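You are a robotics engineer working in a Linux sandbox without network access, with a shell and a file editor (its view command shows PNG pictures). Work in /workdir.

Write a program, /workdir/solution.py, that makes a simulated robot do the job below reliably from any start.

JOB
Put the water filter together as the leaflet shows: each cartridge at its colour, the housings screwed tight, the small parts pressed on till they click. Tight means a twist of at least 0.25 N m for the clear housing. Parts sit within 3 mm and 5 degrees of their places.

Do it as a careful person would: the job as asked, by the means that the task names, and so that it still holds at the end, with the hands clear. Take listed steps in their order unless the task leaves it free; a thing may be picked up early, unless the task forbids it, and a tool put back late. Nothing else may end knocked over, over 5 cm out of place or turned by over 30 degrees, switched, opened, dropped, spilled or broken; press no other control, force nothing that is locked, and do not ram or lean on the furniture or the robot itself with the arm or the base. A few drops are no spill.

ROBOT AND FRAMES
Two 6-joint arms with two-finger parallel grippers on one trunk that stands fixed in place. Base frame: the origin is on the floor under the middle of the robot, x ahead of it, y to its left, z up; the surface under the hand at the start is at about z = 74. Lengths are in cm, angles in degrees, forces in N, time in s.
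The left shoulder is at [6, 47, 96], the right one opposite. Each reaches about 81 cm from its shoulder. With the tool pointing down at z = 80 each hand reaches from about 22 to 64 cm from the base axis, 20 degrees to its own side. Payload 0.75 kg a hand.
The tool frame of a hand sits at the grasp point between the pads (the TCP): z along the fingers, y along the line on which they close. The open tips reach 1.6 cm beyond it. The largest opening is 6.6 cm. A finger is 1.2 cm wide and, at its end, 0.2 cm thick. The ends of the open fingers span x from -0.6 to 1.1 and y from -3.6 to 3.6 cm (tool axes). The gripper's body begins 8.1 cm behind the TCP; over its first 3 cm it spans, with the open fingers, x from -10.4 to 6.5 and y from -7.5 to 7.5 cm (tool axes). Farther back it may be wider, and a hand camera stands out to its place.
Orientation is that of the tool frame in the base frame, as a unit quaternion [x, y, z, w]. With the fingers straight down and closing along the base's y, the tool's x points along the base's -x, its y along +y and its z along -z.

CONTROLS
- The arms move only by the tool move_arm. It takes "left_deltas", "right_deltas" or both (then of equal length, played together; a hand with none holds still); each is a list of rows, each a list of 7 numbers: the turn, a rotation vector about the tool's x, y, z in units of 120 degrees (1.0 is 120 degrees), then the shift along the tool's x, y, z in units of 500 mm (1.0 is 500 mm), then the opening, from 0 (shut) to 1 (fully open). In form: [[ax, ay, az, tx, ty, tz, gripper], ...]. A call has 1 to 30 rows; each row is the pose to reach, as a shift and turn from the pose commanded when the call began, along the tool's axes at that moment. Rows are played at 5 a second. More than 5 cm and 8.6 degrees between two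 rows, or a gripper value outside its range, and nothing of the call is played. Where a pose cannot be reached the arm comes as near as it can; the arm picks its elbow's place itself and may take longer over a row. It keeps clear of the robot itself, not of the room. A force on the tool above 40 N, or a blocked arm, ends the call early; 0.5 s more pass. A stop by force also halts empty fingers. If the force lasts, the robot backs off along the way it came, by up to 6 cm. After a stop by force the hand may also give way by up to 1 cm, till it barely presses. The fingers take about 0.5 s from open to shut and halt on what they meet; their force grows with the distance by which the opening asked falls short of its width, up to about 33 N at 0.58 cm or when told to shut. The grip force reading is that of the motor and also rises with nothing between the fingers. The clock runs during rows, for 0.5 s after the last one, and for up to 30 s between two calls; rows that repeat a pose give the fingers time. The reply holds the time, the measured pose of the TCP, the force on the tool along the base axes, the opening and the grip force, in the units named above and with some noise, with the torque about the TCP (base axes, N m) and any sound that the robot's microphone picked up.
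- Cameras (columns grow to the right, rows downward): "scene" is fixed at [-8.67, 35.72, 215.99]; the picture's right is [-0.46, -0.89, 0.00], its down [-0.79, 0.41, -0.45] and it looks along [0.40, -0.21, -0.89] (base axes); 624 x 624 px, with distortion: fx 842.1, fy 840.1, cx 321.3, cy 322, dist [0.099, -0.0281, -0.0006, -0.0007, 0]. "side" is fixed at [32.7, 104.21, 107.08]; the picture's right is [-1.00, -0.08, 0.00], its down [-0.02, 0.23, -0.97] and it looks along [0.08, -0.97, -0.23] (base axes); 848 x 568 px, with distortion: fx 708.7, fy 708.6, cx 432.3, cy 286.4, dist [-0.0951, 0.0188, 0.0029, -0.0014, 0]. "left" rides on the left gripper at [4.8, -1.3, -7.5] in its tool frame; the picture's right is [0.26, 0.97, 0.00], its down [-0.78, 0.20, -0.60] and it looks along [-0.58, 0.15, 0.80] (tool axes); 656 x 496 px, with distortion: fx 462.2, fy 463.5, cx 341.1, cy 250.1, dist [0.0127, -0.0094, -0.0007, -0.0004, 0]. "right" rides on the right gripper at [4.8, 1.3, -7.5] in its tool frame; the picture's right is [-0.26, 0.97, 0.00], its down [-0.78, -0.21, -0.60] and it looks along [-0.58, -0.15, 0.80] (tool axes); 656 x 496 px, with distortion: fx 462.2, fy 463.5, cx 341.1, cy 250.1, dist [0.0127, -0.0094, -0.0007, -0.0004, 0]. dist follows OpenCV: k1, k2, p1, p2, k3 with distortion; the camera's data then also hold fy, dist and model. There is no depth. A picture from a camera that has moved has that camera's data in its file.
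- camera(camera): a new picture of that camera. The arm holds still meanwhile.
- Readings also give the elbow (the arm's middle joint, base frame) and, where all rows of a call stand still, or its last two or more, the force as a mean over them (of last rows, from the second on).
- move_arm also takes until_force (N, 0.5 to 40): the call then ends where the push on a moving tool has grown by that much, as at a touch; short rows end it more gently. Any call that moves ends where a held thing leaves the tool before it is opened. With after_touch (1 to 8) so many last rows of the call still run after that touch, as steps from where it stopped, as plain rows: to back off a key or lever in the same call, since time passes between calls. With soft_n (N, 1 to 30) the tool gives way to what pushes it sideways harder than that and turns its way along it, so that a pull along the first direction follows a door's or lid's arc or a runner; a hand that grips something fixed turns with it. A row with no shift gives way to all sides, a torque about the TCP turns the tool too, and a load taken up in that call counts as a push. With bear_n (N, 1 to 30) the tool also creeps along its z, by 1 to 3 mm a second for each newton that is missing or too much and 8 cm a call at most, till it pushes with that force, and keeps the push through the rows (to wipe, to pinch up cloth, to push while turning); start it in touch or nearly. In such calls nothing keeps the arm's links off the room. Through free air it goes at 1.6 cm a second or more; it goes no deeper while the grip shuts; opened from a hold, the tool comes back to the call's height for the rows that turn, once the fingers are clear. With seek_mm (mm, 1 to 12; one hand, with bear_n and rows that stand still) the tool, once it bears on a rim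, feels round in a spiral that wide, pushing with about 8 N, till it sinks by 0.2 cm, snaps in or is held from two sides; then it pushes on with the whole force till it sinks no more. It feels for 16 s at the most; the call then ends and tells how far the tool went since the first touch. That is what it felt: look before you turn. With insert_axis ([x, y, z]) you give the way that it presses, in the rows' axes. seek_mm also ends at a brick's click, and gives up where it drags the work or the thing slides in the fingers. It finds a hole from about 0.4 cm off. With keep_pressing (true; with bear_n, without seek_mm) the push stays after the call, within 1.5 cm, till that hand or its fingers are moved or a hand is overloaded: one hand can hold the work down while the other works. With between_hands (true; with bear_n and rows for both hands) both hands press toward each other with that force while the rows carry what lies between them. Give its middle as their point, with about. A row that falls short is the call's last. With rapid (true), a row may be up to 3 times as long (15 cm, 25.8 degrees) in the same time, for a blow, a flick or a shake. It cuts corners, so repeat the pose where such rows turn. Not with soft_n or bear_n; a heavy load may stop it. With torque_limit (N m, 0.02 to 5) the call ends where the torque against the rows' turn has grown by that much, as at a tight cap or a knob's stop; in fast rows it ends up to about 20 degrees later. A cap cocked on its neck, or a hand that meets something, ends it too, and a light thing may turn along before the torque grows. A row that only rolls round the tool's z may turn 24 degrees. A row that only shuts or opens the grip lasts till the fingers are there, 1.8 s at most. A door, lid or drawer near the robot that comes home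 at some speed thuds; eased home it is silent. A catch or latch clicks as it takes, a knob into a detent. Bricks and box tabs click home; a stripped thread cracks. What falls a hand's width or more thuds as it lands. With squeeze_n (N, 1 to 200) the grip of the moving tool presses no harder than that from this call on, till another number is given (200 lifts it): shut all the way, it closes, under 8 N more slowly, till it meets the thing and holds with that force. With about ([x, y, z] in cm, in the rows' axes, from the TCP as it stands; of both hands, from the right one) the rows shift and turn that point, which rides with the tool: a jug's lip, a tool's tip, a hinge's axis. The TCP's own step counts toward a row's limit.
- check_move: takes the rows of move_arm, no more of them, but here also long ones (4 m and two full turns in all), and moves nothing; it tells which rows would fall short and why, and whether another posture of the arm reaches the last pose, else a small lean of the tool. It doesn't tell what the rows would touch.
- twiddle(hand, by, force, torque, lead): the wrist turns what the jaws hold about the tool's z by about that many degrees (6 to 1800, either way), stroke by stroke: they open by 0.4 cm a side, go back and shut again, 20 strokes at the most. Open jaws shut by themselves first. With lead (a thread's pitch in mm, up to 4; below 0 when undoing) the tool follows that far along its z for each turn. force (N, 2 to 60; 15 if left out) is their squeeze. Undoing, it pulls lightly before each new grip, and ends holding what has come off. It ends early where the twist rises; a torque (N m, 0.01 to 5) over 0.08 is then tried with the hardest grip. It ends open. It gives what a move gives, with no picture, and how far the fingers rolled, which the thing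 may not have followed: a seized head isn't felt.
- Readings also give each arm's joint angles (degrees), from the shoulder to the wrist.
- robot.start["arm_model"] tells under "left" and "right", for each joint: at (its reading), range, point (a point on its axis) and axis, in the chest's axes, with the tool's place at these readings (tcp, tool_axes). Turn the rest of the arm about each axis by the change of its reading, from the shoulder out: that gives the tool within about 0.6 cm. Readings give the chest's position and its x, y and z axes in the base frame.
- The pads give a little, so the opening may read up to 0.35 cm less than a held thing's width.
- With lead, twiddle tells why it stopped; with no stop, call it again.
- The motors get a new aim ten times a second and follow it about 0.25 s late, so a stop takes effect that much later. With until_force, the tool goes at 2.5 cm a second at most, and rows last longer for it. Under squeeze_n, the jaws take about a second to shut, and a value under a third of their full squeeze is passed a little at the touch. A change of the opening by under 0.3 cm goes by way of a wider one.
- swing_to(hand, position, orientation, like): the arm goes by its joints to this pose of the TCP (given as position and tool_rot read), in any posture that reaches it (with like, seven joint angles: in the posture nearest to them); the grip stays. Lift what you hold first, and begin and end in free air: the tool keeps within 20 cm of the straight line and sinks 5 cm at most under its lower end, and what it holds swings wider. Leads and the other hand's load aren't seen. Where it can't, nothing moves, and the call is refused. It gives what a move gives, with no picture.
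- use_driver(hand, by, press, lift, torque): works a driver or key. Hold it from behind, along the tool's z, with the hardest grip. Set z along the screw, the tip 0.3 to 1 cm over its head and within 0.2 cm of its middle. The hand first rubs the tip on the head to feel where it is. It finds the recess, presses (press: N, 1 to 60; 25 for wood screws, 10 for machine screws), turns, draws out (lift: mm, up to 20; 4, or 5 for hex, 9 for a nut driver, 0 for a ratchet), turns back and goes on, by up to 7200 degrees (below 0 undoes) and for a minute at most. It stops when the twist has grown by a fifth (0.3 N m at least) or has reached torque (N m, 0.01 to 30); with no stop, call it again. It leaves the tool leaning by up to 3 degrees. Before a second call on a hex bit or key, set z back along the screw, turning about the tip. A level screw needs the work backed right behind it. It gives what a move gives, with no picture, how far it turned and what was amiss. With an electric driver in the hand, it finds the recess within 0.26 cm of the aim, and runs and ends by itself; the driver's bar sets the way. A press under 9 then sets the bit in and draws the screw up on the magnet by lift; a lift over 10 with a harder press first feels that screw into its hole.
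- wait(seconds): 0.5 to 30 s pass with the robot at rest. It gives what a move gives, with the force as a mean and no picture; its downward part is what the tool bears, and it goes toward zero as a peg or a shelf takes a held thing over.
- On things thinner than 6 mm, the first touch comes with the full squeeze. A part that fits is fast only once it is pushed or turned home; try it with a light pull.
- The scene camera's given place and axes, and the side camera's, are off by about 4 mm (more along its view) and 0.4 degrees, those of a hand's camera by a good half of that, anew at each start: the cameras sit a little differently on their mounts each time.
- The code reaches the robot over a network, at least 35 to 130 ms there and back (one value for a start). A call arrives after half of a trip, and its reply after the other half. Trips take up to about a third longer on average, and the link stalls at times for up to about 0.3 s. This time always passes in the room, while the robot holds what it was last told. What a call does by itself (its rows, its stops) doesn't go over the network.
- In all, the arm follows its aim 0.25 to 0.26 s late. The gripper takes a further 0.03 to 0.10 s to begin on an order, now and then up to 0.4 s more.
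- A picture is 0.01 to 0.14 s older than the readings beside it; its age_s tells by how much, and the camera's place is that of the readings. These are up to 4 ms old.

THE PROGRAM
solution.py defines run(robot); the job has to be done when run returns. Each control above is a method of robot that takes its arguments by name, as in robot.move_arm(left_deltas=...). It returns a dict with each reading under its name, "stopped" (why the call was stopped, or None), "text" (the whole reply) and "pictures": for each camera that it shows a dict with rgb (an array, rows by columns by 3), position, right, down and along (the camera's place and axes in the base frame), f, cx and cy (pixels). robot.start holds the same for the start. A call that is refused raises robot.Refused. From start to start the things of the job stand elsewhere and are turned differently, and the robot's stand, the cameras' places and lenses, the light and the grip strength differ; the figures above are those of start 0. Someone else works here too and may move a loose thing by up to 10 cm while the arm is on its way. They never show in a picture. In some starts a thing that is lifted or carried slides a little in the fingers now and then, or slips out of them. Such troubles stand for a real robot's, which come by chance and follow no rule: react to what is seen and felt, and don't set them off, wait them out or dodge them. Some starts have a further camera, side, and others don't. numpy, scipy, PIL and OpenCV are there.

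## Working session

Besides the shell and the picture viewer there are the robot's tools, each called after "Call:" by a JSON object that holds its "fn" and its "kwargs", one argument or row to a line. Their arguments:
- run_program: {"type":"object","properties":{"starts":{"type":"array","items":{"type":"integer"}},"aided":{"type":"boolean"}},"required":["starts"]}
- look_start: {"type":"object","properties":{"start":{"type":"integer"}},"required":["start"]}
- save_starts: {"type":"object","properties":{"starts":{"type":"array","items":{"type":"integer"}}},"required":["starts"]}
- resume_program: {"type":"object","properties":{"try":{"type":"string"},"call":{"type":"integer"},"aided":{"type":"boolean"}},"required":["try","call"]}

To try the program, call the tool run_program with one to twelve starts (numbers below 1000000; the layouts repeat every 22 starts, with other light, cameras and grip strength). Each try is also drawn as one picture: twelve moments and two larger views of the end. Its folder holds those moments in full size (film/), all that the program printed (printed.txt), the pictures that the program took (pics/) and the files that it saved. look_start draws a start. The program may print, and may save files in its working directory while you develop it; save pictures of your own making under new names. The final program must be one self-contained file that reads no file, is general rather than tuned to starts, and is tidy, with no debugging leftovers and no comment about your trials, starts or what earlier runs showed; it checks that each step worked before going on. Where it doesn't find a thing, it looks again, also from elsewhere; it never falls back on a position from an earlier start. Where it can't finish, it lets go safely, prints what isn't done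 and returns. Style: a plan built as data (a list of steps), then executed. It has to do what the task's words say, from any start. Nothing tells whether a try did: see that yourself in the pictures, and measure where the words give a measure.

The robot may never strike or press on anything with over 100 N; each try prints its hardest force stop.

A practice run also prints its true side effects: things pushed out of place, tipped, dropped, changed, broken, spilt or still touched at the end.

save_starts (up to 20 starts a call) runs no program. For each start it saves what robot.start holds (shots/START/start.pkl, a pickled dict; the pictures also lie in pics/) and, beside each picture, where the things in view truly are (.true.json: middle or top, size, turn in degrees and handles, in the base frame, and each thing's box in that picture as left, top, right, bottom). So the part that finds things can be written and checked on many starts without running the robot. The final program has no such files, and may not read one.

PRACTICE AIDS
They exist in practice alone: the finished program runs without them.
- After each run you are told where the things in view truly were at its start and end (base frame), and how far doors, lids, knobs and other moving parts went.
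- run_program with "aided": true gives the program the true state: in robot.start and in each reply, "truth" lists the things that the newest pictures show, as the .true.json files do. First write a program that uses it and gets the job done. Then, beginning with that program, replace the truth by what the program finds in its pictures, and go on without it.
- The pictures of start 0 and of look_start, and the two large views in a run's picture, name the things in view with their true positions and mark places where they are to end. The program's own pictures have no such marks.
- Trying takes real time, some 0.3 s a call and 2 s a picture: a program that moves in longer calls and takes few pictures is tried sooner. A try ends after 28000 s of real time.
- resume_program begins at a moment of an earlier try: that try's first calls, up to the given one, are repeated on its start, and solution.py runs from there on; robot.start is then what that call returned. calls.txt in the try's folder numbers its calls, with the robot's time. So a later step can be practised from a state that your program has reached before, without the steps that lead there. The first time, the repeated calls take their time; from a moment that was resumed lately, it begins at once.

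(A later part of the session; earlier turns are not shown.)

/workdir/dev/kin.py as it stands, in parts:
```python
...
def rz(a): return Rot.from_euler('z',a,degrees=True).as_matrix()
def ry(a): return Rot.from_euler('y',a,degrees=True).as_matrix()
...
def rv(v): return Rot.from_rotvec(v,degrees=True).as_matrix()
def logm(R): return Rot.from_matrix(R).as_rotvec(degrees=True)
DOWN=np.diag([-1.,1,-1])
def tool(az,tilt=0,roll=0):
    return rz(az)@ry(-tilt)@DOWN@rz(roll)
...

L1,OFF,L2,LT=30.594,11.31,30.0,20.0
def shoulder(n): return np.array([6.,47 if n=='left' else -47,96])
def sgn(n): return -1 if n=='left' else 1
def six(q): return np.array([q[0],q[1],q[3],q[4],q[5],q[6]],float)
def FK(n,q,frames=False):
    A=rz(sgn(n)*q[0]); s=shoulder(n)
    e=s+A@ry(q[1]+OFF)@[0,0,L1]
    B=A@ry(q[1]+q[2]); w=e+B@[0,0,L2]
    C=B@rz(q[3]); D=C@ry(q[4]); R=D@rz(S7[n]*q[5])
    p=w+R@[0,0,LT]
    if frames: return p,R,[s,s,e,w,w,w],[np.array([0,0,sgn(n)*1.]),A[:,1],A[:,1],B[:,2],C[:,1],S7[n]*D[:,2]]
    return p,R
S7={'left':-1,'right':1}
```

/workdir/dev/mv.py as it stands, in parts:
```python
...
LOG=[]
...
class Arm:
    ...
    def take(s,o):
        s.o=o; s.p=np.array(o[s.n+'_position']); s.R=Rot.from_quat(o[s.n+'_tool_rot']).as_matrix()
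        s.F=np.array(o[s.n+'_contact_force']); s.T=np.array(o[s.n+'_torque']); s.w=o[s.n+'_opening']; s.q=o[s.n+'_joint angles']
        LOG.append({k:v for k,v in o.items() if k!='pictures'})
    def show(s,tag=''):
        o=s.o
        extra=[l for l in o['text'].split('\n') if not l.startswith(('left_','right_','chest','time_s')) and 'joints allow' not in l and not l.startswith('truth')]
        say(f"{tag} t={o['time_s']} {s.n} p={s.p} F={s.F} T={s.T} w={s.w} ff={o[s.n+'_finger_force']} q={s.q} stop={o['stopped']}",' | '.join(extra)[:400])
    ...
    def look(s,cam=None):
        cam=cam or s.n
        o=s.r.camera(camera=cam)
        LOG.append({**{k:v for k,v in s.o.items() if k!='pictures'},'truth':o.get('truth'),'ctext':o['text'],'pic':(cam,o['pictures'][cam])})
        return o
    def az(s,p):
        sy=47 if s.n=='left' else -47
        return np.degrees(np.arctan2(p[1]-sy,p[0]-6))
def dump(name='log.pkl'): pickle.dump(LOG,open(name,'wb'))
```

```bash
cd /workdir; python3 - <<'E'
s=open('dev/kin.py').read()
s=s[:s.index('L1,OFF')]+'''
L1,OFF,L2,LT=30.594,11.31,30.0,20.0
def shoulder(n): return np.array([6.,47 if n=='left' else -47,96])
def FK(n,q,frames=False):
    A=rz(q[0]); s=shoulder(n)
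    e=s+A@ry(q[1]+OFF)@[0,0,L1]
    B=A@ry(q[1]+q[2]); w=e+B@[0,0,L2]
    C=B@rz(q[3]); D=C@ry(q[4]); R=D@rz(q[5])
    p=w+R@[0,0,LT]
    if frames: return p,R,np.array([s,s,e,w,w,w]),np.array([[0,0,1.],A[:,1],A[:,1],B[:,2],C[:,1],D[:,2]])
    return p,R
def IK(n,p,R):
    w=p-LT*R[:,2]-shoulder(n); az=np.degrees(np.arctan2(w[1],w[0])); r=np.hypot(w[0],w[1]); d=np.hypot(r,w[2])
    c=(d*d-L1*L1-L2*L2)/(2*L1*L2)
    if c>1: return None
    b=np.arccos(c); a=np.arctan2(r,w[2])-np.arctan2(L2*np.sin(b),L1+L2*np.cos(b))
    q1=np.degrees(a)-OFF; q2=np.degrees(b)+OFF
    M=(rz(az)@ry(q1+q2)).T@R
    pit=np.degrees(np.arccos(np.clip(M[2,2],-1,1))); roll=np.degrees(np.arctan2(M[1,2],M[0,2])); sp=np.degrees(np.arctan2(M[2,1],-M[2,0]))
    return np.array([az,q1,q2,roll,pit,sp])
def Jac(n,q):
    p,R,P,A=FK(n,q,True)
    return np.vstack([np.cross(A,p-P).T,A.T])   # cm/rad, rad/rad
'''
open('dev/kin.py','w').write(s)
E
cat >> dev/mv.py <<'E'

class TArm(Arm):
    "tracks the command"
    def __init__(s,robot,name):
        super().__init__(robot,name); s.cp=s.p.copy(); s.cR=DOWN.copy()
    def cmd(s,p=None,R=None,g=None,step=4.0,hold=1,astep=8,tag='',**kw):
        p=s.cp if p is None else np.array(p,float); R=s.cR if R is None else R; g=s.g if g is None else g
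        d=s.cR.T@(p-s.cp); a=logm(s.cR.T@R)
        n=max(1,int(np.ceil(max(np.linalg.norm(d)/step,np.linalg.norm(a)/astep))))
        rows=[[*(a*k/n/120),*(d*k/n/50),g] for k in range(1,n+1)]
        rows+= [rows[-1]]*hold
        o=s.r.move_arm(**{s.n+'_deltas':[[float(v) for v in r] for r in rows]},**kw)
        s.g=g; s.cp=p; s.cR=R; s.take(o); LOG[-1].update(arm=s.n,cp=p,cR=R,tag=tag); s.show(tag+f' cmd{p.round(2)}')
        return o
E
cat > solution.py <<'E'
import sys,os; sys.path.insert(0,'/workdir/dev')
from mv import *
def run(robot):
    rng=np.random.default_rng(1)
    A={'left':TArm(robot,'left'),'right':TArm(robot,'right')}
    park={'left':[28,45,104],'right':[28,-45,104]}
    for n in A: A[n].cmd(park[n],tool(0))
    A['left'].look('scene'); A['left'].look('side')
    tgt=np.array([66,8.,80])
    for n in A:
        a=A[n]; k=0
        while k<26:
            p=np.array([rng.uniform(30,60),rng.uniform(-10,40) if n=='left' else rng.uniform(-32,10),rng.uniform(94,104)])
            d=tgt+rng.normal(0,3,3)-p; az=np.degrees(np.arctan2(d[1],d[0]))+rng.uniform(-10,10)
            el=np.degrees(np.arctan2(np.hypot(d[0],d[1]),-d[2]+5))
            R=tool(az,np.clip(el-37+rng.uniform(-10,10),0,50),rng.uniform(-10,10))
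            q=IK(n,p,R)
            if q is None or q[1]>66 or q[2]<25 or q[4]<20 or abs(q[5])>100: continue
            a.cmd(p,R,tag='pose',hold=2); a.look(); k+=1
        # friction steps
        p=np.array([50,22.,98]) if n=='left' else np.array([46,-12.,98]); R=tool(a.az(p)*.5,10)
        a.cmd(p,R,hold=3,tag='s0'); a.look()
        for ax in range(3):
            for sg,m in ((1,5),(-1,8),(1,5)):
                for i in range(m):
                    a.cmd(a.cp+np.eye(3)[ax]*sg*.25,hold=0,tag=f'step{ax}')
                a.look()
        a.take(robot.wait(seconds=5)); LOG[-1].update(arm=n,cp=a.cp,cR=a.cR,tag='wait'); a.show('wait')
        a.cmd(park[n],tool(0))
    dump()
E
```

```text
(no output)
```

Call:
{"fn": "run_program", "kwargs": {
  "starts": [3],
  "aided": true
}}

```text
start 3: the program ran to its end; ended at 234 s after 242 calls; force stops 0; side effects: none; picture: runs/007_start3/film.png
truly, at the start (base frame, cm): filter base middle [60.0, 10.2, 76.7], turned 88.0 degrees; red seal middle [47.9, 45.4, 75.8], turned 99.0 degrees; sediment cartridge middle [35.6, 22.1, 77.9], turned 91.0 degrees; blue end cap middle [48.1, -4.2, 75.1], turned 84.0 degrees; red seal middle [56.8, 46.8, 75.8], turned 99.0 degrees; carbon cartridge middle [51.4, 32.0, 77.9], turned 90.0 degrees; blue end cap middle [41.2, 30.6, 75.1], turned 130.0 degrees; red seal middle [65.6, 48.3, 75.8], turned 99.0 degrees; mineral cartridge middle [61.7, 32.7, 77.9], turned 73.0 degrees; blue end cap middle [39.7, 3.5, 75.1], turned 116.0 degrees; clear housing middle [34.4, -16.4, 78.8], turned 87.0 degrees; clear housing middle [53.7, -14.9, 78.8], turned 97.0 degrees; clear housing middle [65.6, -25.5, 78.8], turned -40.0 degrees; swan neck spout middle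 [67.2, -14.5, 81.8], turned -116.0 degrees; flow knob middle [41.2, -3.2, 75.2], turned -112.0 degrees; green inlet elbow middle [37.9, 11.8, 75.5], turned 75.0 degrees
truly, at the end (base frame, cm): filter base middle [60.0, 10.2, 76.7], turned 88.0 degrees; red seal middle [47.9, 45.4, 75.8], turned 99.0 degrees; sediment cartridge middle [35.6, 22.1, 77.9], turned 91.0 degrees; blue end cap middle [48.1, -4.2, 75.1], turned 84.0 degrees; red seal middle [56.8, 46.8, 75.8], turned 99.0 degrees; carbon cartridge middle [51.4, 32.0, 77.9], turned 90.0 degrees; blue end cap middle [41.2, 30.6, 75.1], turned 130.0 degrees; red seal middle [65.6, 48.3, 75.8], turned 99.0 degrees; mineral cartridge middle [61.7, 32.7, 77.9], turned 73.0 degrees; blue end cap middle [39.7, 3.5, 75.1], turned 116.0 degrees; clear housing middle [34.4, -16.4, 78.8], turned 87.0 degrees; clear housing middle [53.7, -14.9, 78.8], turned 97.0 degrees; clear housing middle [65.6, -25.5, 78.8], turned -40.0 degrees; swan neck spout middle [67.2, -14.5, 81.8], turned -116.0 degrees; flow knob middle [41.2, -3.2, 75.2], turned -112.0 degrees; green inlet elbow middle [37.9, 11.8, 75.5], turned 75.0 degrees
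```

```bash
cd /workdir; python3 - <<'E'
import sys; sys.path.insert(0,'/workdir/dev')
from kin import *
import pickle
np.set_printoptions(precision=2,suppress=True,linewidth=200)
L=pickle.load(open('/workdir/runs/007_start3/log.pkl','rb'))
prev={}
for o in L:
    if 'cp' not in o or 'pic' in o: continue
    n=o['arm']; qc=IK(n,o['cp'],o['cR']); p=np.array(o[n+'_position']); q=IK(n,p,Rot.from_quat(o[n+'_tool_rot']).as_matrix())
    W=np.r_[np.array(o[n+'_contact_force'])/100,o[n+'_torque']]; tau=Jac(n,q).T@W
    if n=='left' and (o['tag']!='pose' or o['time_s']<30) and o['tag']!='step1': print(o['tag'],'dq',q-prev.get(n,q),'e',qc-q,'tau',tau,'pe',o['cp']-p)
    prev[n]=q
E
```

```text
 dq [0. 0. 0. 0. 0. 0.] e [ 0.34 -0.6   1.19 -0.31 -0.97  0.23] tau [ 0.09  0.09 -0.8   0.16 -0.68  0.04] pe [-0.19  0.04 -0.39]
pose dq [ -1.46  28.84  -9.05 -17.14 -32.03  59.07] e [ 0.3  -0.19  0.35 -0.43 -1.55  0.59] tau [-0.18  0.27  1.46  0.13  0.9   0.  ] pe [0.39 0.13 0.07]
pose dq [-31.6  -16.91   8.98  18.32   8.89 -62.46] e [-0.14 -0.75  1.17 -0.03 -1.35  0.02] tau [-0.11 -0.1  -0.73 -0.1  -0.49 -0.  ] pe [-0.16  0.02 -0.17]
pose dq [-24.19  52.07 -74.89  18.29  33.74 -75.59] e [-0.07 -1.15  1.92  0.14 -1.62 -1.05] tau [ 0.42  0.9   1.4  -0.13  0.99 -0.01] pe [-0.01  0.03  0.08]
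pose dq [  8.35 -33.79  56.89 -11.33 -29.44  45.42] e [ 0.05 -1.48  1.28 -0.15 -1.46 -0.15] tau [ 0.07 -0.2  -1.36  0.15 -0.75 -0.  ] pe [-0.13  0.11  0.37]
pose dq [ 15.63  26.58 -46.9   -8.41  27.49  17.11] e [ 0.11 -0.52  1.   -0.05 -1.31  0.21] tau [-0.24  0.08  1.11 -0.07  1.01 -0.  ] pe [ 0.13 -0.01 -0.07]
pose dq [ 22.36  -9.36  26.64  -5.62 -23.94  57.5 ] e [ 0.27 -1.93  1.27 -0.23 -1.29  0.66] tau [ 0.33 -0.3  -1.5   0.11 -0.96 -0.  ] pe [-0.07  0.19  0.97]
pose dq [-12.28 -27.39  38.4    0.05 -21.87 -22.73] e [ 0.5  -1.09  1.   -0.24 -1.22  0.34] tau [ 0.22  0.18 -0.79  0.03 -0.49 -0.02] pe [0.04 0.3  0.24]
pose dq [  2.    31.9  -49.98   1.97  25.79  -0.14] e [ 0.01 -0.59  0.87  0.15 -1.3   0.07] tau [-0.24  0.09  1.15 -0.12  0.89 -0.02] pe [0.11 0.02 0.1 ]
pose dq [ -6.53 -12.45  19.27   4.49  -2.29 -22.89] e [-0.1  -2.06  1.79 -0.03 -1.56 -0.54] tau [ 0.46 -0.18 -1.25  0.2  -0.79 -0.  ] pe [-0.33  0.11  0.65]
pose dq [-34.63  25.44 -36.51  21.02  16.03 -72.32] e [ 0.2  -0.27  0.36 -0.04 -0.98 -0.82] tau [ 0.43  0.97  1.75 -0.23  1.2   0.01] pe [ 0.23 -0.12  0.06]
pose dq [ 45.07 -31.49  49.05 -25.48 -30.58  92.53] e [-0.11 -1.11  0.39 -0.09 -0.78 -0.12] tau [ 0.15 -0.09 -0.72  0.06 -0.52  0.  ] pe [ 0.01 -0.12  0.67]
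s0 dq [ -0.66  47.95 -51.16   5.38  15.14 -25.41] e [ 0.13 -0.52  0.86 -0.03 -1.16 -0.2 ] tau [-0.2   0.5   1.19 -0.11  0.68  0.  ] pe [0.08 0.07 0.03]
step0 dq [ 0.02  0.34 -0.42 -0.    0.08  0.03] e [ 0.26 -0.4   0.56 -0.06 -0.98 -0.06] tau [ 0.2   0.33  0.97 -0.    0.63 -0.  ] pe [0.19 0.13 0.09]
step0 dq [ 0.06  0.29 -0.42  0.05  0.02 -0.06] e [ 0.36 -0.24  0.24 -0.14 -0.74  0.18] tau [ 0.02  0.5   1.41 -0.06  0.88 -0.02] pe [0.26 0.16 0.11]
step0 dq [ 0.23  0.46 -0.7  -0.03  0.23  0.13] e [ 0.28 -0.23  0.2  -0.13 -0.7   0.21] tau [ 0.22  0.91  1.49  0.01  0.75 -0.01] pe [0.23 0.1  0.13]
step0 dq [ 0.17  0.43 -0.69 -0.04  0.25  0.3 ] e [ 0.26 -0.19  0.13 -0.12 -0.67  0.08] tau [ 0.16  0.57  1.2   0.02  0.68 -0.02] pe [0.24 0.08 0.13]
step0 dq [ 0.09  0.54 -0.79  0.09  0.3   0.08] e [ 0.32 -0.25  0.16 -0.25 -0.68  0.16] tau [-0.23  0.7   1.54 -0.14  0.91 -0.03] pe [0.24 0.1  0.17]
step0 dq [ 0.02  0.05 -0.16 -0.    0.11  0.02] e [ 0.16 -0.78  1.08 -0.21 -1.07 -0.03] tau [ 0.1   0.13 -0.08  0.07 -0.16  0.03] pe [-0.04  0.1   0.13]
step0 dq [ 0.03 -0.05  0.82 -0.12 -0.2   0.02] e [-0.02 -1.2   1.01 -0.06 -1.15 -0.21] tau [ 0.44 -0.39 -1.12  0.2  -0.67  0.03] pe [-0.06 -0.02  0.55]
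step0 dq [-0.22  0.1   0.44  0.11 -0.12 -0.25] e [ 0.04 -1.76  1.32 -0.15 -1.3  -0.13] tau [-0.18  0.63 -0.2  -0.02 -0.47  0.01] pe [-0.12  0.05  0.88]
step0 dq [ 0.02 -0.15  0.65 -0.13 -0.19 -0.09] e [-0.13 -2.07  1.4   0.01 -1.38 -0.21] tau [ 0.15 -0.2  -1.4   0.11 -0.99  0.02] pe [-0.18 -0.03  1.11]
step0 dq [-0.17 -0.6   0.95  0.03 -0.34 -0.19] e [-0.12 -1.93  1.18  0.02 -1.3  -0.2 ] tau [ 0.24  0.27 -1.24  0.14 -1.1   0.01] pe [-0.12 -0.05  1.1 ]
step0 dq [-0.02 -0.5   0.75  0.01 -0.25 -0.04] e [-0.25 -1.88  1.14  0.04 -1.31 -0.33] tau [ 0.15  0.4  -0.99  0.05 -0.93 -0.04] pe [-0.16 -0.15  1.07]
step0 dq [-0.23 -0.27  0.56 -0.12 -0.22 -0.22] e [-0.17 -2.06  1.29  0.19 -1.34 -0.29] tau [-0.06  0.12 -1.25 -0.   -0.99 -0.  ] pe [-0.15 -0.02  1.14]
step0 dq [-0.03 -0.59  0.86  0.06 -0.37 -0.17] e [-0.3  -1.91  1.13  0.16 -1.22 -0.3 ] tau [ 0.09 -0.43 -1.56  0.05 -0.98  0.02] pe [-0.19 -0.14  1.09]
step0 dq [-0.06 -0.07  0.03  0.01  0.04 -0.06] e [-0.08 -1.4   0.39  0.12 -1.01 -0.06] tau [ 0.21  0.68  0.83  0.06  0.35 -0.03] pe [ 0.11 -0.11  1.05]
step0 dq [ 0.01  0.   -0.67 -0.04  0.15  0.15] e [ 0.06 -0.95  0.36  0.13 -0.91 -0.03] tau [-0.33  0.59  1.09 -0.14  0.53  0.01] pe [0.17 0.01 0.68]
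step0 dq [ 0.    0.05 -0.94  0.07  0.42  0.02] e [ 0.22 -0.55  0.58  0.03 -1.08  0.12] tau [-0.59  0.22  1.29 -0.26  0.88 -0.  ] pe [0.2  0.11 0.21]
step0 dq [ 0.2   0.29 -0.45 -0.09 -0.01  0.24] e [ 0.17 -0.39  0.31  0.09 -0.81  0.06] tau [ 0.15 -0.04  0.87  0.08  0.68  0.04] pe [0.21 0.08 0.21]
step0 dq [ 0.12  0.27 -0.62 -0.02  0.35  0.15] e [ 0.2  -0.19  0.2   0.08 -0.89  0.08] tau [-0.3   0.31  0.97 -0.14  0.59 -0.02] pe [0.29 0.06 0.11]
step2 dq [ 0.05 -0.07  0.16 -0.01 -0.1   0.16] e [ 0.19 -1.82  1.02  0.08 -0.97 -0.  ] tau [ 0.2  -0.4  -1.46  0.15 -1.02  0.01] pe [-0.02  0.23  1.08]
step2 dq [-0.   -0.01 -0.01  0.03  0.53  0.  ] e [ 0.19 -1.86  0.63  0.04 -1.05  0.01] tau [-0.4   0.74  0.19 -0.14 -0.25 -0.01] pe [0.13 0.13 1.34]
step2 dq [ 0.   -0.09 -0.13 -0.05  0.33  0.02] e [ 0.19 -1.82  0.36  0.08 -0.93  0.01] tau [-0.28  0.8   0.29 -0.1  -0.19 -0.02] pe [0.19 0.11 1.45]
step2 dq [-0.    0.02 -0.35  0.06  0.48  0.01] e [ 0.19 -1.88  0.31  0.02 -0.96  0.03] tau [-0.61  0.57  0.19 -0.23 -0.18  0.01] pe [0.2  0.08 1.54]
step2 dq [ 0.02 -0.05 -0.43 -0.01  0.48  0.04] e [ 0.17 -1.87  0.33  0.02 -0.99  0.01] tau [ 0.05  1.01  0.4   0.03 -0.23  0.01] pe [0.19 0.07 1.52]
step2 dq [-0.    0.02 -0.11 -0.    0.09 -0.  ] e [ 0.18 -1.85  0.85  0.02 -1.53 -0.01] tau [ 0.08  0.35 -0.54  0.07 -0.57 -0.  ] pe [0.18 0.08 1.23]
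step2 dq [ 0.04 -0.04  0.02 -0.08 -0.39  0.04] e [ 0.14 -1.77  1.25  0.11 -1.6  -0.08] tau [ 0.08 -0.04 -1.06  0.08 -0.81  0.03] pe [0.07 0.14 0.94]
step2 dq [-0.02  0.08  0.1   0.1  -0.39 -0.05] e [ 0.16 -1.8   1.54  0.02 -1.66 -0.05] tau [ 0.11 -0.18 -1.36  0.11 -0.99  0.02] pe [-0.02  0.18  0.8 ]
step2 dq [-0.02 -0.1   0.52 -0.01 -0.68 -0.04] e [ 0.18 -1.65  1.41  0.04 -1.42 -0.03] tau [-0.08 -0.53 -1.3  -0.01 -0.78 -0.03] pe [-0.03  0.21  0.73]
step2 dq [ 0.01 -0.    0.45  0.   -0.44 -0.01] e [ 0.17 -1.59  1.36  0.04 -1.43 -0.04] tau [-0.53 -0.14 -1.17 -0.16 -0.83 -0.02] pe [-0.01  0.19  0.71]
step2 dq [-0.01 -0.02  0.17  0.05 -0.25 -0.02] e [ 0.18 -1.51  1.57 -0.   -1.62 -0.04] tau [ 0.08 -0.61 -1.23  0.08 -0.66  0.03] pe [-0.03  0.19  0.52]
step2 dq [-0.03 -0.06  0.69  0.   -0.63  0.06] e [ 0.21 -1.38  1.26 -0.   -1.43 -0.11] tau [ 0.22 -0.64 -1.37  0.12 -0.77  0.01] pe [0.04 0.18 0.58]
step2 dq [ 0.02  0.08  0.34  0.   -0.42 -0.  ] e [ 0.19 -1.39  1.29  0.   -1.46 -0.13] tau [-0.   -0.26 -1.03  0.04 -0.67 -0.  ] pe [0.03 0.17 0.57]
step2 dq [ 0.02  0.01  0.03 -0.05  0.06  0.03] e [ 0.17 -1.46  0.88  0.04 -1.08 -0.14] tau [ 0.22  0.22 -0.02  0.07 -0.18 -0.  ] pe [0.06 0.15 0.85]
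step2 dq [-0.02 -0.09 -0.11  0.02  0.46 -0.12] e [ 0.19 -1.44  0.62  0.01 -1.1   0.  ] tau [-0.55  0.64  0.82 -0.21  0.29  0.03] pe [0.16 0.1  0.98]
step2 dq [ 0.05 -0.   -0.32 -0.06  0.42  0.08] e [ 0.14 -1.5   0.56  0.06 -1.07 -0.05] tau [ 0.23  0.97  1.01  0.07  0.32 -0.02] pe [0.16 0.07 1.07]
step2 dq [-0.    0.05 -0.73 -0.07  0.53  0.04] e [ 0.14 -1.61  0.9   0.13 -1.15 -0.07] tau [-0.42  1.04  1.29 -0.19  0.51 -0.  ] pe [0.07 0.15 0.98]
step2 dq [-0.03 -0.14 -0.08  0.11  0.27 -0.04] e [ 0.17 -1.52  0.58  0.01 -0.97 -0.  ] tau [0.33 0.98 1.13 0.13 0.4  0.03] pe [0.12 0.11 1.07]
wait dq [ 0.06 -0.02 -0.29 -0.07  0.15 -0.03] e [ 0.11 -1.51  0.87  0.08 -1.12  0.02] tau [ 0.35  0.16  0.24  0.13  0.07 -0.02] pe [0.05 0.11 0.9 ]
 dq [ 24.26 -50.8   47.36  -2.51  11.57  10.08] e [ 0.51 -0.66  1.01 -0.09 -0.59  0.28] tau [ 0.03 -0.16 -1.03 -0.02 -0.63 -0.04] pe [-0.25  0.19 -0.27]
```

```bash
cd /workdir; cat > dev/ba.py <<'E'
import sys,pickle,cv2,numpy as np
sys.path.insert(0,'/workdir/dev')
from kin import *
from scipy.optimize import least_squares
from scipy.sparse import lil_matrix
np.set_printoptions(precision=2,suppress=True,linewidth=200)
run=sys.argv[1]
L=pickle.load(open(run+'/log.pkl','rb'))
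V=[]
sift=cv2.SIFT_create(1500,contrastThreshold=.02)
for o in L:
    if 'pic' not in o or o['pic'][0] not in('left','right'): continue
    n,c=o['pic']; g=cv2.cvtColor(c['rgb'],cv2.COLOR_RGB2GRAY)
    g=np.clip(g*(230/np.percentile(g,98)),0,255).astype(np.uint8)
    kp,de=sift.detectAndCompute(g,None)
    K=np.array([[c['f'],0,c['cx']],[0,c['fy'],c['cy']],[0,0,1]])
    xy=cv2.undistortPoints(np.array([k.pt for k in kp]).reshape(-1,1,2),K,c['dist']).reshape(-1,2)
    Rc=np.array([c['right'],c['down'],c['along']]).T; u,_,vt=np.linalg.svd(Rc)
    de=np.sqrt(de/de.sum(1,keepdims=True))
    V.append(dict(n=n,xy=xy,de=de,R=u@vt,p=np.array(c['position']),tp=np.array(o[n+'_position']),tR=Rot.from_quat(o[n+'_tool_rot']).as_matrix()))
print(len(V))
par={}
def find(a):
    while par.setdefault(a,a)!=a: par[a]=par[par[a]]; a=par[a]
    return a
bf=cv2.BFMatcher()
for i in range(len(V)):
    order=sorted(range(len(V)),key=lambda j:np.linalg.norm(V[i]['p']-V[j]['p'])+np.linalg.norm(logm(V[i]['R'].T@V[j]['R']))*.3)
    for j in order[1:22:2]:
        m=[a for a,b in bf.knnMatch(V[i]['de'],V[j]['de'],k=2) if a.distance<.7*b.distance]
        if len(m)<20: continue
        A=V[i]['xy'][[a.queryIdx for a in m]];B=V[j]['xy'][[a.trainIdx for a in m]]
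        mv=np.linalg.norm(A-B,axis=1)>.003
        m=[a for a,k in zip(m,mv) if k];A=A[mv];B=B[mv]
        if len(m)<20: continue
        E,ok=cv2.findEssentialMat(A,B,np.eye(3),cv2.RANSAC,.999,.002)
        for a,k in zip(m,ok.ravel()):
            if k: par[find((i,a.queryIdx))]=find((j,a.trainIdx))
T={}
for a in list(par): T.setdefault(find(a),[]).append(a)
T=[t for t in T.values() if len(t)>=4 and len({i for i,_ in t})==len(t)]
X=[];obs=[]
for t in T:
    A=np.zeros((3,3));b=np.zeros(3)
    for i,k in t:
        d=V[i]['R']@np.r_[V[i]['xy'][k],1]; d/=np.linalg.norm(d); M=np.eye(3)-np.outer(d,d); A+=M; b+=M@V[i]['p']
    if np.linalg.eigvalsh(A)[0]<.02: continue
    x=np.linalg.solve(A,b)
    if not(30<x[0]<100 and 65<x[2]<110): continue
    for i,k in t: obs.append((i,len(X),*V[i]['xy'][k]))
    X.append(x)
X=np.array(X);obs=np.array(obs);ci=obs[:,0].astype(int);pi=obs[:,1].astype(int);uv=obs[:,2:]
print(len(X),len(obs),np.bincount(ci))
R=np.array([v['R'] for v in V]);P=np.array([v['p'] for v in V]);P0=P.copy();R0=R.copy();nc=len(V)
import scipy.sparse as sp, scipy.sparse.linalg as sl
for it in range(40):
    Y=np.einsum('nji,nj->ni',R[ci],X[pi]-P[ci]); r=(Y[:,:2]/Y[:,2:]-uv)*462
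    e=np.linalg.norm(r,axis=1); c=max(.7,30*.75**it); w=1/np.sqrt(1+(e/c)**2)
    D=np.zeros((len(Y),2,3));D[:,0,0]=D[:,1,1]=1/Y[:,2];D[:,:,2]=-Y[:,:2]/Y[:,2:]**2;D*=462*w[:,None,None]
    JX=np.einsum('nab,ncb->nac',D,R[ci]); S=np.zeros((len(Y),3,3));S[:,0,1]=-Y[:,2];S[:,0,2]=Y[:,1];S[:,1,0]=Y[:,2];S[:,1,2]=-Y[:,0];S[:,2,0]=-Y[:,1];S[:,2,1]=Y[:,0]
    JR=D@S
    J=np.concatenate([JR,-JX,JX],2); cols=np.concatenate([ci[:,None]*6+np.arange(6),nc*6+pi[:,None]*3+np.arange(3)],1)
    J=sp.csr_matrix((J.ravel(),(np.repeat(np.arange(2*len(Y)),9),np.repeat(cols,2,0).ravel())),shape=(2*len(Y),nc*6+3*len(X)))
    pw=np.r_[np.tile([0,0,0,1,1,1.],nc)*.3,np.zeros(3*len(X))]; pr=np.r_[np.c_[np.zeros((nc,3)),P-P0].ravel(),np.zeros(3*len(X))]
    d=sl.spsolve((J.T@J+sp.diags(pw+1e-2)).tocsc(),-J.T@(r*w[:,None]).ravel()-pw*pr)
    dc=d[:nc*6].reshape(-1,6);R=R@Rot.from_rotvec(dc[:,:3]).as_matrix();P+=dc[:,3:];X+=d[nc*6:].reshape(-1,3)
print('med',np.median(e),(e<1.5).mean())
for i,v in enumerate(V): v.update(Rt=R[i],pt=P[i],cnt=int(((ci==i)&(e<1.5)).sum())); del v['de']
pickle.dump((V,X,obs,e),open(run+'/ba.pkl','wb'))
E
time python3 dev/ba.py runs/007_start3; python3 - <<'E'
import sys,pickle; sys.path.insert(0,'/workdir/dev')
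from kin import *
np.set_printoptions(precision=2,suppress=True,linewidth=200)
V,X,obs,e=pickle.load(open('/workdir/runs/007_start3/ba.pkl','rb'))
for v in V[:14]+V[26:50]:
    dR=v['Rt']@v['R'].T; tp=v['pt']+dR@(v['tp']-v['p'])
    print(v['n'][0],v['cnt'],'q',IK(v['n'],v['tp'],v['tR']).round(0),'dTCP',tp-v['tp'],'dR tool',v['tR'].T@logm(dR),'w',logm(dR))
E
```

```text
72
1490 17321 [125 194 220 170 185 132 158 154 176 255 189 139 158 110 241 179 193 158 166 256  87 124 146 187 135 159 228 226 206 212 203 227 207 196 215 199 414 366 443 287 346 199 186 461 450 336 273 432 290
 296 296 410 436 324 357 262 428 223 185 245 250 276 220 224 221 239 242 209 245 250 248 237]
med 0.25292981224421074 0.9374170082558744
l 115 q [ -7.   3. 109. -17.  56.  54.] dTCP [-0.43  0.05 -0.17] dR tool [-0.62  3.2   1.88] w [ 3.26  0.98 -1.62]
l 178 q [-39. -14. 118.   1.  65.  -9.] dTCP [ 0.17  0.36 -0.04] dR tool [-3.14  1.19  1.54] w [ 3.51 -0.67 -0.92]
l 212 q [-63.  38.  43.  20.  99. -84.] dTCP [0.3  0.5  0.15] dR tool [-1.74 -2.91 -0.05] w [ 2.7  -1.98  0.55]
l 157 q [-54.   5. 100.   8.  69. -39.] dTCP [ 0.41  0.35 -0.  ] dR tool [-3.27 -0.45  1.38] w [ 3.16 -1.46 -0.81]
l 178 q [-39.  31.  53.   0.  97. -22.] dTCP [ 0.17  0.4  -0.11] dR tool [-3.59  0.42 -0.11] w [ 3.56 -0.64  0.07]
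l 123 q [-16.  22.  80.  -6.  73.  36.] dTCP [-0.27  0.2  -0.18] dR tool [-1.89  3.1   1.06] w [ 3.67  0.39 -0.85]
l 146 q [-29.  -6. 118.  -6.  51.  13.] dTCP [-0.02  0.22 -0.05] dR tool [-2.1   2.29  2.11] w [ 3.46  0.1  -1.45]
l 139 q [-27.  26.  68.  -4.  77.  13.] dTCP [-0.36  0.27 -0.67] dR tool [-3.4   1.28  0.88] w [ 3.51 -1.22 -0.34]
l 160 q [-33.  14.  87.   1.  74. -10.] dTCP [ 0.06  0.41 -0.11] dR tool [-3.44  1.02  1.04] w [ 3.62 -0.45 -0.76]
l 246 q [-68.  39.  51.  22.  90. -82.] dTCP [0.44 0.41 0.16] dR tool [-1.86 -2.85  0.45] w [ 2.58 -2.26  0.11]
l 175 q [-23.   8. 100.  -4.  60.  10.] dTCP [-0.08  0.27 -0.1 ] dR tool [-2.58  2.1   1.73] w [ 3.56  0.25 -1.15]
l 123 q [-24.  15.  86.  -9.  65.  35.] dTCP [-0.14  0.1  -0.15] dR tool [-1.56  3.15  1.49] w [ 3.7   0.13 -0.91]
l 149 q [-37.   1. 108.   5.  47. -15.] dTCP [ 0.12  0.19 -0.05] dR tool [-2.58  1.02  2.37] w [ 3.42 -0.51 -1.18]
l 100 q [-21.  17.  78.  -3.  83.  39.] dTCP [-0.19  0.25 -0.14] dR tool [-1.81  3.24  0.63] w [ 3.72  0.08 -0.56]
l 223 q [-31.  24.  72.   3.  75. -16.] dTCP [0.17 0.55 0.09] dR tool [-3.17  0.94  1.24] w [ 3.46  0.04 -0.71]
l 205 q [-30.  26.  69.   3.  76. -16.] dTCP [-0.    0.62 -0.29] dR tool [-3.25  0.19  1.31] w [ 3.35 -0.69 -0.77]
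l 199 q [-31.  24.  74.   3.  74. -17.] dTCP [ 0.14  0.51 -0.11] dR tool [-3.4   0.62  1.14] w [ 3.57 -0.29 -0.65]
l 201 q [-31.  25.  71.   3.  75. -16.] dTCP [ 0.07  0.48 -0.09] dR tool [-3.38  0.58  1.13] w [ 3.54 -0.34 -0.57]
l 175 q [-29.  25.  72.   3.  75. -15.] dTCP [ 0.1  -0.08  0.12] dR tool [-3.98  1.06  0.31] w [ 4.12 -0.    0.29]
l 213 q [-31.  26.  70.   3.  76. -17.] dTCP [ 0.09  0.48 -0.1 ] dR tool [-3.39  0.59  1.08] w [ 3.55 -0.32 -0.54]
l 198 q [-30.  26.  71.   3.  76. -16.] dTCP [0.2  0.43 0.19] dR tool [-3.31  1.24  1.03] w [ 3.63  0.32 -0.54]
l 189 q [-30.  25.  70.   3.  77. -15.] dTCP [ 0.05  0.36 -0.14] dR tool [-3.6   0.58  0.84] w [ 3.71 -0.38 -0.36]
l 200 q [-30.  25.  72.   3.  74. -16.] dTCP [0.38 0.64 0.46] dR tool [-2.88  1.89  1.43] w [ 3.45  1.03 -0.98]
l 192 q [-30.  25.  71.   3.  76. -16.] dTCP [0.14 0.44 0.09] dR tool [-3.37  1.04  1.05] w [ 3.64  0.11 -0.55]
r 401 q [ 55.  27.  73. -14.  59.  40.] dTCP [-0.41  0.48  0.27] dR tool [-1.5  -1.1  -4.41] w [ 0.04 -1.27  4.61]
r 354 q [ 26.  -9. 118.  13.  50. -24.] dTCP [0.05 0.29 0.28] dR tool [-0.   -1.79 -4.27] w [ 0.14 -2.62  3.82]
r 420 q [ 33.   8. 101.   5.  49. -18.] dTCP [-0.06  0.42  0.28] dR tool [-0.13 -1.8  -4.26] w [ 0.25 -2.23  4.04]
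r 265 q [51. 23. 74. -5. 73. 20.] dTCP [-0.31  0.53  0.17] dR tool [-1.1  -1.5  -4.51] w [ 0.88 -1.05  4.68]
r 319 q [51. 18. 88. -8. 58. 24.] dTCP [-0.32  0.51  0.23] dR tool [-1.17 -1.47 -4.39] w [ 0.49 -1.37  4.55]
r 188 q [ 23.  16.  78.   7.  81. -56.] dTCP [-0.01  0.53  0.08] dR tool [ 0.84 -1.67 -4.55] w [ 1.32 -1.85  4.36]
r 162 q [ 19.  45.  29.  12. 101. -68.] dTCP [-0.07  0.55  0.12] dR tool [ 1.14 -1.43 -4.65] w [ 1.35 -2.13  4.31]
r 436 q [ 30.  26.  77.  16.  55. -32.] dTCP [-0.05  0.42  0.32] dR tool [ 0.22 -1.75 -4.3 ] w [ 0.43 -2.82  3.67]
r 434 q [46. 14. 81. -4. 67.  2.] dTCP [-0.23  0.53  0.28] dR tool [-0.69 -1.76 -4.45] w [ 0.54 -1.59  4.53]
r 324 q [ 47.  -9. 119. -10.  38.  26.] dTCP [-0.31  0.38  0.38] dR tool [-1.13 -1.42 -4.19] w [-0.28 -2.16  4.02]
r 257 q [ 17.  29.  58.  16.  80. -59.] dTCP [0.01 0.44 0.22] dR tool [ 0.88 -1.56 -4.45] w [ 0.74 -2.63  3.95]
r 413 q [ 39.  -1. 102.  -2.  57.   1.] dTCP [-0.13  0.44  0.29] dR tool [-0.66 -1.74 -4.34] w [ 0.28 -1.86  4.34]
r 268 q [45. 25. 70.  1. 73. -2.] dTCP [-0.19  0.53  0.24] dR tool [-0.63 -1.77 -4.55] w [ 1.1  -1.43  4.58]
r 281 q [ 19.  22.  79.  13.  67. -38.] dTCP [0.06 0.42 0.16] dR tool [ 0.32 -1.77 -4.38] w [ 0.69 -2.47  3.98]
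real	1m1.291s
user	0m56.285s
sys	0m3.208s
```

```bash
cd /workdir; cat > dev/fit.py <<'E'
import sys,pickle; sys.path.insert(0,'/workdir/dev')
from kin import *
from scipy.optimize import least_squares
np.set_printoptions(precision=2,suppress=True,linewidth=200)
run=sys.argv[1]
V,X,obs,e=pickle.load(open(run+'/ba.pkl','rb'))
L=pickle.load(open(run+'/log.pkl','rb'))
hist={'left':[],'right':[]};k=0
for o in L:
    if 'pic' in o:
        if o['pic'][0] in hist: V[k]['hist']=np.array(hist[o['pic'][0]]);k+=1
    elif 'arm' in o:
        n=o['arm']; hist[n].append(IK(n,np.array(o[n+'_position']),Rot.from_quat(o[n+'_tool_rot']).as_matrix()))
CAM={'left':np.array([4.8,-1.3,-7.5]),'right':np.array([4.8,1.3,-7.5])}
for n in('left','right'):
    W=[v for v in V if v['n']==n and v['cnt']>50]
    Rtc=Rot.from_matrix([v['tR'].T@v['R'] for v in W]).mean().as_matrix(); ptc=np.mean([v['tR'].T@(v['p']-v['tp']) for v in W],0)
    print(n,ptc,Rtc.T.round(4))
    for v in W:
        v['tR']=v['R']@Rtc.T; v['tp']=v['p']-v['tR']@ptc; v['q']=IK(n,v['tp'],v['tR']); v['TR']=v['Rt']@Rtc.T; v['Tp']=v['pt']-v['TR']@ptc
        J=Jac(n,v['q']); d=np.r_[v['Tp']-v['tp'],np.radians(logm(v['TR']@v['tR'].T))]
        v['dq']=np.degrees(np.linalg.solve(J,d))
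    def play(v,b):
        s=np.zeros(6); h=v['hist']
        for a,c in zip(h[:-1],h[1:]): s=np.clip(s-(c-a),-b,b)
        return s
    def res(x,use):
        x=x*use; out=[]
        for v in W:
            q=v['q']+x[:6]+play(v,np.abs(x[18:24])); p,R=FK(n,q)
            p=p+R@x[9:12]; R=R@rv(x[6:9]); G=rv(x[12:15]); p=G@(p-[50,0,90])+[50,0,90]+x[15:18]; R=G@R
            R=rv(x[24:27])@R
            out.append(np.r_[(p-v['Tp'])*3,logm(R@v['TR'].T)])
        return np.r_[np.ravel(out),x*.02]
    for name,idx in (('joint',range(6)),('joint+gauge',[*range(6),*range(12,18)]),('joint+tool+gauge',range(18)),('rot at tcp',[6,7,8,*range(15,18),24,25,26]),('all',range(27))):
        use=np.zeros(27);use[list(idx)]=1; x0=np.zeros(27);x0[18:24]=.2
        r=least_squares(res,x0,args=(use,),max_nfev=20); E=r.fun[:-27].reshape(-1,6)
        print(name,'rms p',E[:,:3].std(0)/3,'R',E[:,3:].std(0),'\n    ',(r.x*use)[list(idx)])
    print(np.c_[E/[3,3,3,1,1,1],[v['dq'] for v in W]][-16:])
E
python3 dev/fit.py runs/007_start3
```

```text
left [ 4.78 -1.21 -7.58] [[ 0.26  0.97  0.  ]
 [-0.78  0.21 -0.6 ]
 [-0.58  0.15  0.8 ]]
joint rms p [0.15 0.16 0.16] R [0.14 0.38 0.24] 
     [-0.8   0.76 -1.01  3.18  1.88 -0.47]
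joint+gauge rms p [0.1  0.14 0.16] R [0.12 0.34 0.19] 
     [-0.35 -0.2  -0.13  2.82  1.54 -0.19  0.63  0.16 -0.14  0.04 -0.33 -0.53]
joint+tool+gauge rms p [0.08 0.11 0.15] R [0.13 0.31 0.17] 
     [-0.42  0.89  0.08  2.84  0.84 -0.1  -0.12  0.52 -0.1  -0.36  0.01  0.28 -0.02 -0.74 -0.07 -0.29 -0.15  0.98]
rot at tcp rms p [0.24 0.18 0.19] R [0.29 0.59 0.58] 
     [ 1.05  0.18 -2.38  0.09  0.34 -0.05  4.63 -1.11 -2.75]
all rms p [0.08 0.1  0.13] R [0.12 0.32 0.18] 
     [-0.48  0.89  0.16  3.04  0.71 -0.08 -0.29  0.45 -0.1  -0.35  0.04  0.29 -0.06 -0.86 -0.09 -0.3  -0.18  1.04  0.03  0.04  0.1  -0.    0.09 -0.01 -0.22  0.4   0.12]
[[ 0.    0.04  0.07 -0.06  0.05  0.01 -1.73  0.15 -0.52  4.49  1.07 -2.56]
 [-0.   -0.    0.02  0.04 -0.04 -0.   -0.82  0.99 -1.4   3.28  2.06 -0.6 ]
 [ 0.02 -0.07  0.    0.13 -0.14  0.11 -0.6   0.62 -1.13  2.5   2.26  0.39]
 [-0.03 -0.03 -0.05  0.03 -0.03  0.09 -1.29  0.65 -0.9   3.6   1.71 -1.2 ]
 [ 0.01 -0.   -0.03  0.01  0.01 -0.03 -0.74  0.9  -1.03  3.21  1.86 -0.54]
 [-0.    0.03  0.02  0.05 -0.    0.05 -1.71  0.92 -1.04  3.94  1.68 -1.79]
 [-0.07 -0.09 -0.14  0.12 -0.23  0.21 -0.5   0.99 -1.85  2.95  2.67  0.02]
 [ 0.07 -0.22  0.24  0.23  0.53  0.31 -0.64  0.16  0.29  3.28  0.65 -0.14]
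 [-0.02 -0.05  0.1   0.04  0.15  0.07 -0.69  0.85 -1.17  3.29  1.93 -0.41]
 [ 0.01 -0.07  0.04  0.04  0.16  0.06 -0.76  0.71 -1.02  3.3   1.84 -0.44]
 [-0.03  0.48 -0.1  -0.52 -0.04 -0.85 -1.53  1.71 -3.06  3.91  3.46 -2.15]
 [ 0.02 -0.02  0.05  0.04  0.13  0.08 -0.74  0.79 -1.14  3.28  1.91 -0.44]
 [-0.1  -0.04 -0.14 -0.09 -0.55 -0.03 -0.63  1.39 -2.73  3.02  3.45 -0.28]
 [ 0.02  0.06  0.03 -0.07  0.3  -0.15 -0.98  0.87 -1.15  3.52  1.85 -0.89]
 [-0.28 -0.2  -0.41  0.12 -1.19  0.38 -0.07  1.74 -3.87  2.35  4.73  0.81]
 [-0.06  0.   -0.21 -0.02 -0.18  0.01 -0.71  1.17 -2.14  3.15  2.91 -0.38]]
right [ 4.8   1.31 -7.62] [[-0.25  0.97  0.  ]
 [-0.78 -0.2  -0.6 ]
 [-0.58 -0.15  0.8 ]]
joint rms p [0.09 0.11 0.29] R [0.22 0.39 0.16] 
     [ 0.31 -0.71  0.88  0.7  -1.77 -4.4 ]
joint+gauge rms p [0.08 0.11 0.28] R [0.21 0.39 0.15] 
     [ 0.27  0.3   0.26  0.52 -1.67 -4.36  0.51 -0.33  0.07 -0.25 -0.02  0.69]
joint+tool+gauge rms p [0.08 0.1  0.28] R [0.2  0.39 0.15] 
     [ 0.29  0.07  0.09  0.51 -1.48 -2.23  0.13 -0.18 -2.22 -0.07 -0.12 -0.12  0.37  0.04 -0.02 -0.37  0.    0.19]
rot at tcp rms p [0.15 0.14 0.29] R [0.24 0.41 0.28] 
     [ 0.23  0.48 -4.95 -0.16  0.46  0.25  2.12 -0.97 -0.28]
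all rms p [0.08 0.1  0.26] R [0.21 0.39 0.15] 
     [ 0.32 -0.04  0.04  0.4  -1.3  -2.28  0.19 -0.15 -2.27  0.01 -0.08 -0.12  0.37 -0.03  0.05 -0.28  0.06  0.13  0.06 -0.    0.13  0.06  0.13  0.12  0.2   0.16 -0.21]
[[-0.07  0.04  0.09 -0.02  0.05 -0.1   0.35 -0.82  1.08  0.52 -2.01 -4.28]
 [ 0.04 -0.04 -0.06 -0.03 -0.13  0.03  0.39 -0.97  1.22  0.58 -1.98 -4.28]
 [-0.09 -0.07 -0.16 -0.26  0.31 -0.11  0.31 -4.8   8.92  0.75 -6.32 -4.38]
 [ 0.02  0.09 -0.02 -0.03 -0.04  0.23  0.07 -0.93  0.69  0.92 -1.36 -4.8 ]
 [-0.02 -0.05 -0.    0.02 -0.01  0.07  0.28 -0.69  0.9   0.76 -1.96 -4.47]
 [-0.01  0.03 -0.02 -0.05 -0.02  0.01  0.09 -0.7   1.04  0.95 -1.93 -4.69]
 [ 0.    0.01 -0.    0.04  0.09  0.04  0.37 -1.    1.47  0.53 -2.17 -4.28]
 [-0.07  0.08  0.06 -0.04  0.05 -0.09  0.33 -1.08  1.74  0.57 -2.41 -4.31]
 [-0.24  0.14 -0.89  0.23 -1.54 -0.12 -0.35  0.08 -2.46  1.73  1.89 -5.49]
 [-0.04  0.08  0.05 -0.07  0.09 -0.07  0.35 -1.14  1.81  0.53 -2.46 -4.27]
 [-0.   -0.01  0.05 -0.08  0.05  0.03  0.33 -1.08  1.73  0.55 -2.42 -4.29]
 [ 0.27 -0.47 -0.72  0.95 -0.73  0.76  1.16  0.23 -2.31  0.22  1.71 -2.87]
 [ 0.06  0.01  0.07 -0.05  0.12  0.12  0.4  -1.21  1.99  0.41 -2.56 -4.13]
 [ 0.09  0.17  0.97 -0.54  1.41 -0.18  0.49 -2.81  6.57 -0.03 -6.8  -4.02]
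 [-0.06  0.02  0.05 -0.06 -0.2  -0.04  0.24 -0.83  1.01  0.72 -1.76 -4.46]
 [ 0.    0.05  0.29 -0.2   0.36 -0.03  0.36 -1.44  2.83  0.44 -3.46 -4.27]]
```

```bash
cd /workdir; python3 - <<'E'
import sys,pickle,cv2; sys.path.insert(0,'/workdir/dev')
from kin import *
np.set_printoptions(precision=2,suppress=True,linewidth=200)
V,X,obs,e=pickle.load(open('/workdir/runs/007_start3/ba.pkl','rb'))
ci=obs[:,0].astype(int);pi=obs[:,1].astype(int)
pose=(ci<26)|((ci>=36)&(ci<62))
good=np.bincount(pi[pose&(e<1)],minlength=len(X))>=4
for i in [*range(26,36),*range(62,72)]:
    m=(ci==i)&good[pi]; v=V[i]
    ok,r,t,inl=cv2.solvePnPRansac(X[pi[m]],obs[m,2:].copy(),np.eye(3),None,reprojectionError=.003)
    r,t=cv2.solvePnPRefineLM(X[pi[m]][inl.ravel()],obs[m,2:][inl.ravel()].copy(),np.eye(3),None,r,t)
    R=cv2.Rodrigues(r)[0].T;p=-R@t.ravel()
    print(i,m.sum(),len(inl),np.median(e[m]).round(2),'read',v['p'],v['tp'],'dp',p-v['p'],'dR',logm(R@v['R'].T))
E
grep step2 runs/007_start3/log.txt | sed -n '23,24p'
```

```text
26 166 166 0.21 read [ 43.88  22.28 104.66] [49.92 21.93 97.97] dp [0.12 0.11 0.02] dR [ 3.55 -0.12 -0.57]
27 151 146 0.24 read [ 44.96  22.24 104.53] [51.01 21.9  97.83] dp [ 0.06  0.07 -0.1 ] dR [ 3.59 -0.24 -0.5 ]
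28 151 148 0.18 read [ 43.47  22.35 103.77] [49.44 22.14 96.91] dp [ 0.08  0.14 -0.16] dR [ 3.59 -0.32 -0.62]
29 144 139 0.16 read [ 44.19  22.25 104.6 ] [50.21 21.94 97.89] dp [ 0.02  0.14 -0.14] dR [ 3.54 -0.37 -0.6 ]
30 147 135 0.44 read [ 44.54  23.3  104.14] [50.54 22.99 97.4 ] dp [0.11 0.13 0.  ] dR [ 3.52 -0.18 -0.63]
31 153 150 0.17 read [ 44.39  21.76 104.53] [50.44 21.44 97.79] dp [ 0.09  0.11 -0.06] dR [ 3.56 -0.2  -0.53]
32 144 143 0.19 read [ 44.57  22.51 103.99] [50.53 22.22 97.2 ] dp [ 0.08  0.07 -0.02] dR [ 3.6  -0.13 -0.53]
33 134 132 0.21 read [ 44.43  22.65 104.6 ] [50.31 22.43 97.73] dp [ 0.08  0.12 -0.08] dR [ 3.56 -0.2  -0.56]
34 157 154 0.29 read [ 44.47  22.64 103.44] [50.47 22.33 96.68] dp [0.14 0.13 0.02] dR [ 3.58 -0.   -0.66]
35 140 139 0.16 read [ 44.46  22.68 104.23] [50.38 22.39 97.43] dp [ 0.09  0.11 -0.01] dR [ 3.59 -0.1  -0.61]
62 153 146 0.22 read [ 39.74 -12.95 104.73] [ 45.79 -12.03  98.01] dp [-0.26 -0.11 -0.02] dR [ 0.93 -1.18  4.72]
63 145 141 0.25 read [ 40.95 -12.8  104.83] [ 47.03 -11.91  98.08] dp [-0.24 -0.12  0.  ] dR [ 0.94 -1.11  4.74]
64 150 144 0.65 read [ 39.45 -12.75 103.92] [ 45.4  -11.93  97.05] dp [-0.26 -0.08  0.02] dR [ 0.97 -1.05  4.71]
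65 165 158 0.23 read [ 40.21 -12.84 104.88] [ 46.28 -11.97  98.16] dp [-0.24 -0.13  0.01] dR [ 0.96 -1.12  4.73]
66 165 159 0.21 read [ 40.48 -11.87 104.77] [ 46.58 -10.97  98.02] dp [-0.24 -0.1   0.04] dR [ 0.94 -1.07  4.73]
67 142 141 0.76 read [ 40.5  -13.34 103.84] [ 46.47 -12.55  97.01] dp [-0.25 -0.09  0.02] dR [ 0.95 -1.07  4.73]
68 163 159 0.24 read [ 40.41 -12.49 104.78] [ 46.48 -11.67  98.04] dp [-0.22 -0.21  0.02] dR [ 0.96 -1.1   4.75]
69 170 166 0.64 read [ 40.35 -12.45 106.05] [ 46.47 -11.59  99.3 ] dp [-0.22 -0.12 -0.04] dR [ 0.95 -1.17  4.76]
70 161 158 0.23 read [ 40.44 -12.39 104.45] [ 46.57 -11.44  97.72] dp [-0.21 -0.09  0.02] dR [ 0.91 -1.09  4.71]
71 163 159 0.32 read [ 40.39 -12.45 105.04] [ 46.45 -11.55  98.28] dp [-0.25 -0.11 -0.  ] dR [ 0.95 -1.09  4.74]
step2 cmd[ 46.5  -11.5   99.25] t=214.1 right p=[ 46.47 -11.59  99.3 ] F=[-3.4 -3.8 -1.3] T=[ 0.09 -0.07  0.  ] w=6.62 ff=0.1 q=[42.6, 31.8, 0.0, 57.0, -3.9, 82.9, 22.1] stop=None 
step2 cmd[ 46.5 -11.5  99. ] t=215.0 right p=[ 46.51 -11.55  99.31] F=[ 0.  -1.1  1.2] T=[-0.03  0.08 -0.03] w=6.62 ff=0.2 q=[42.6, 31.8, 0.0, 57.0, -3.9, 82.8, 22.1] stop=None 
```

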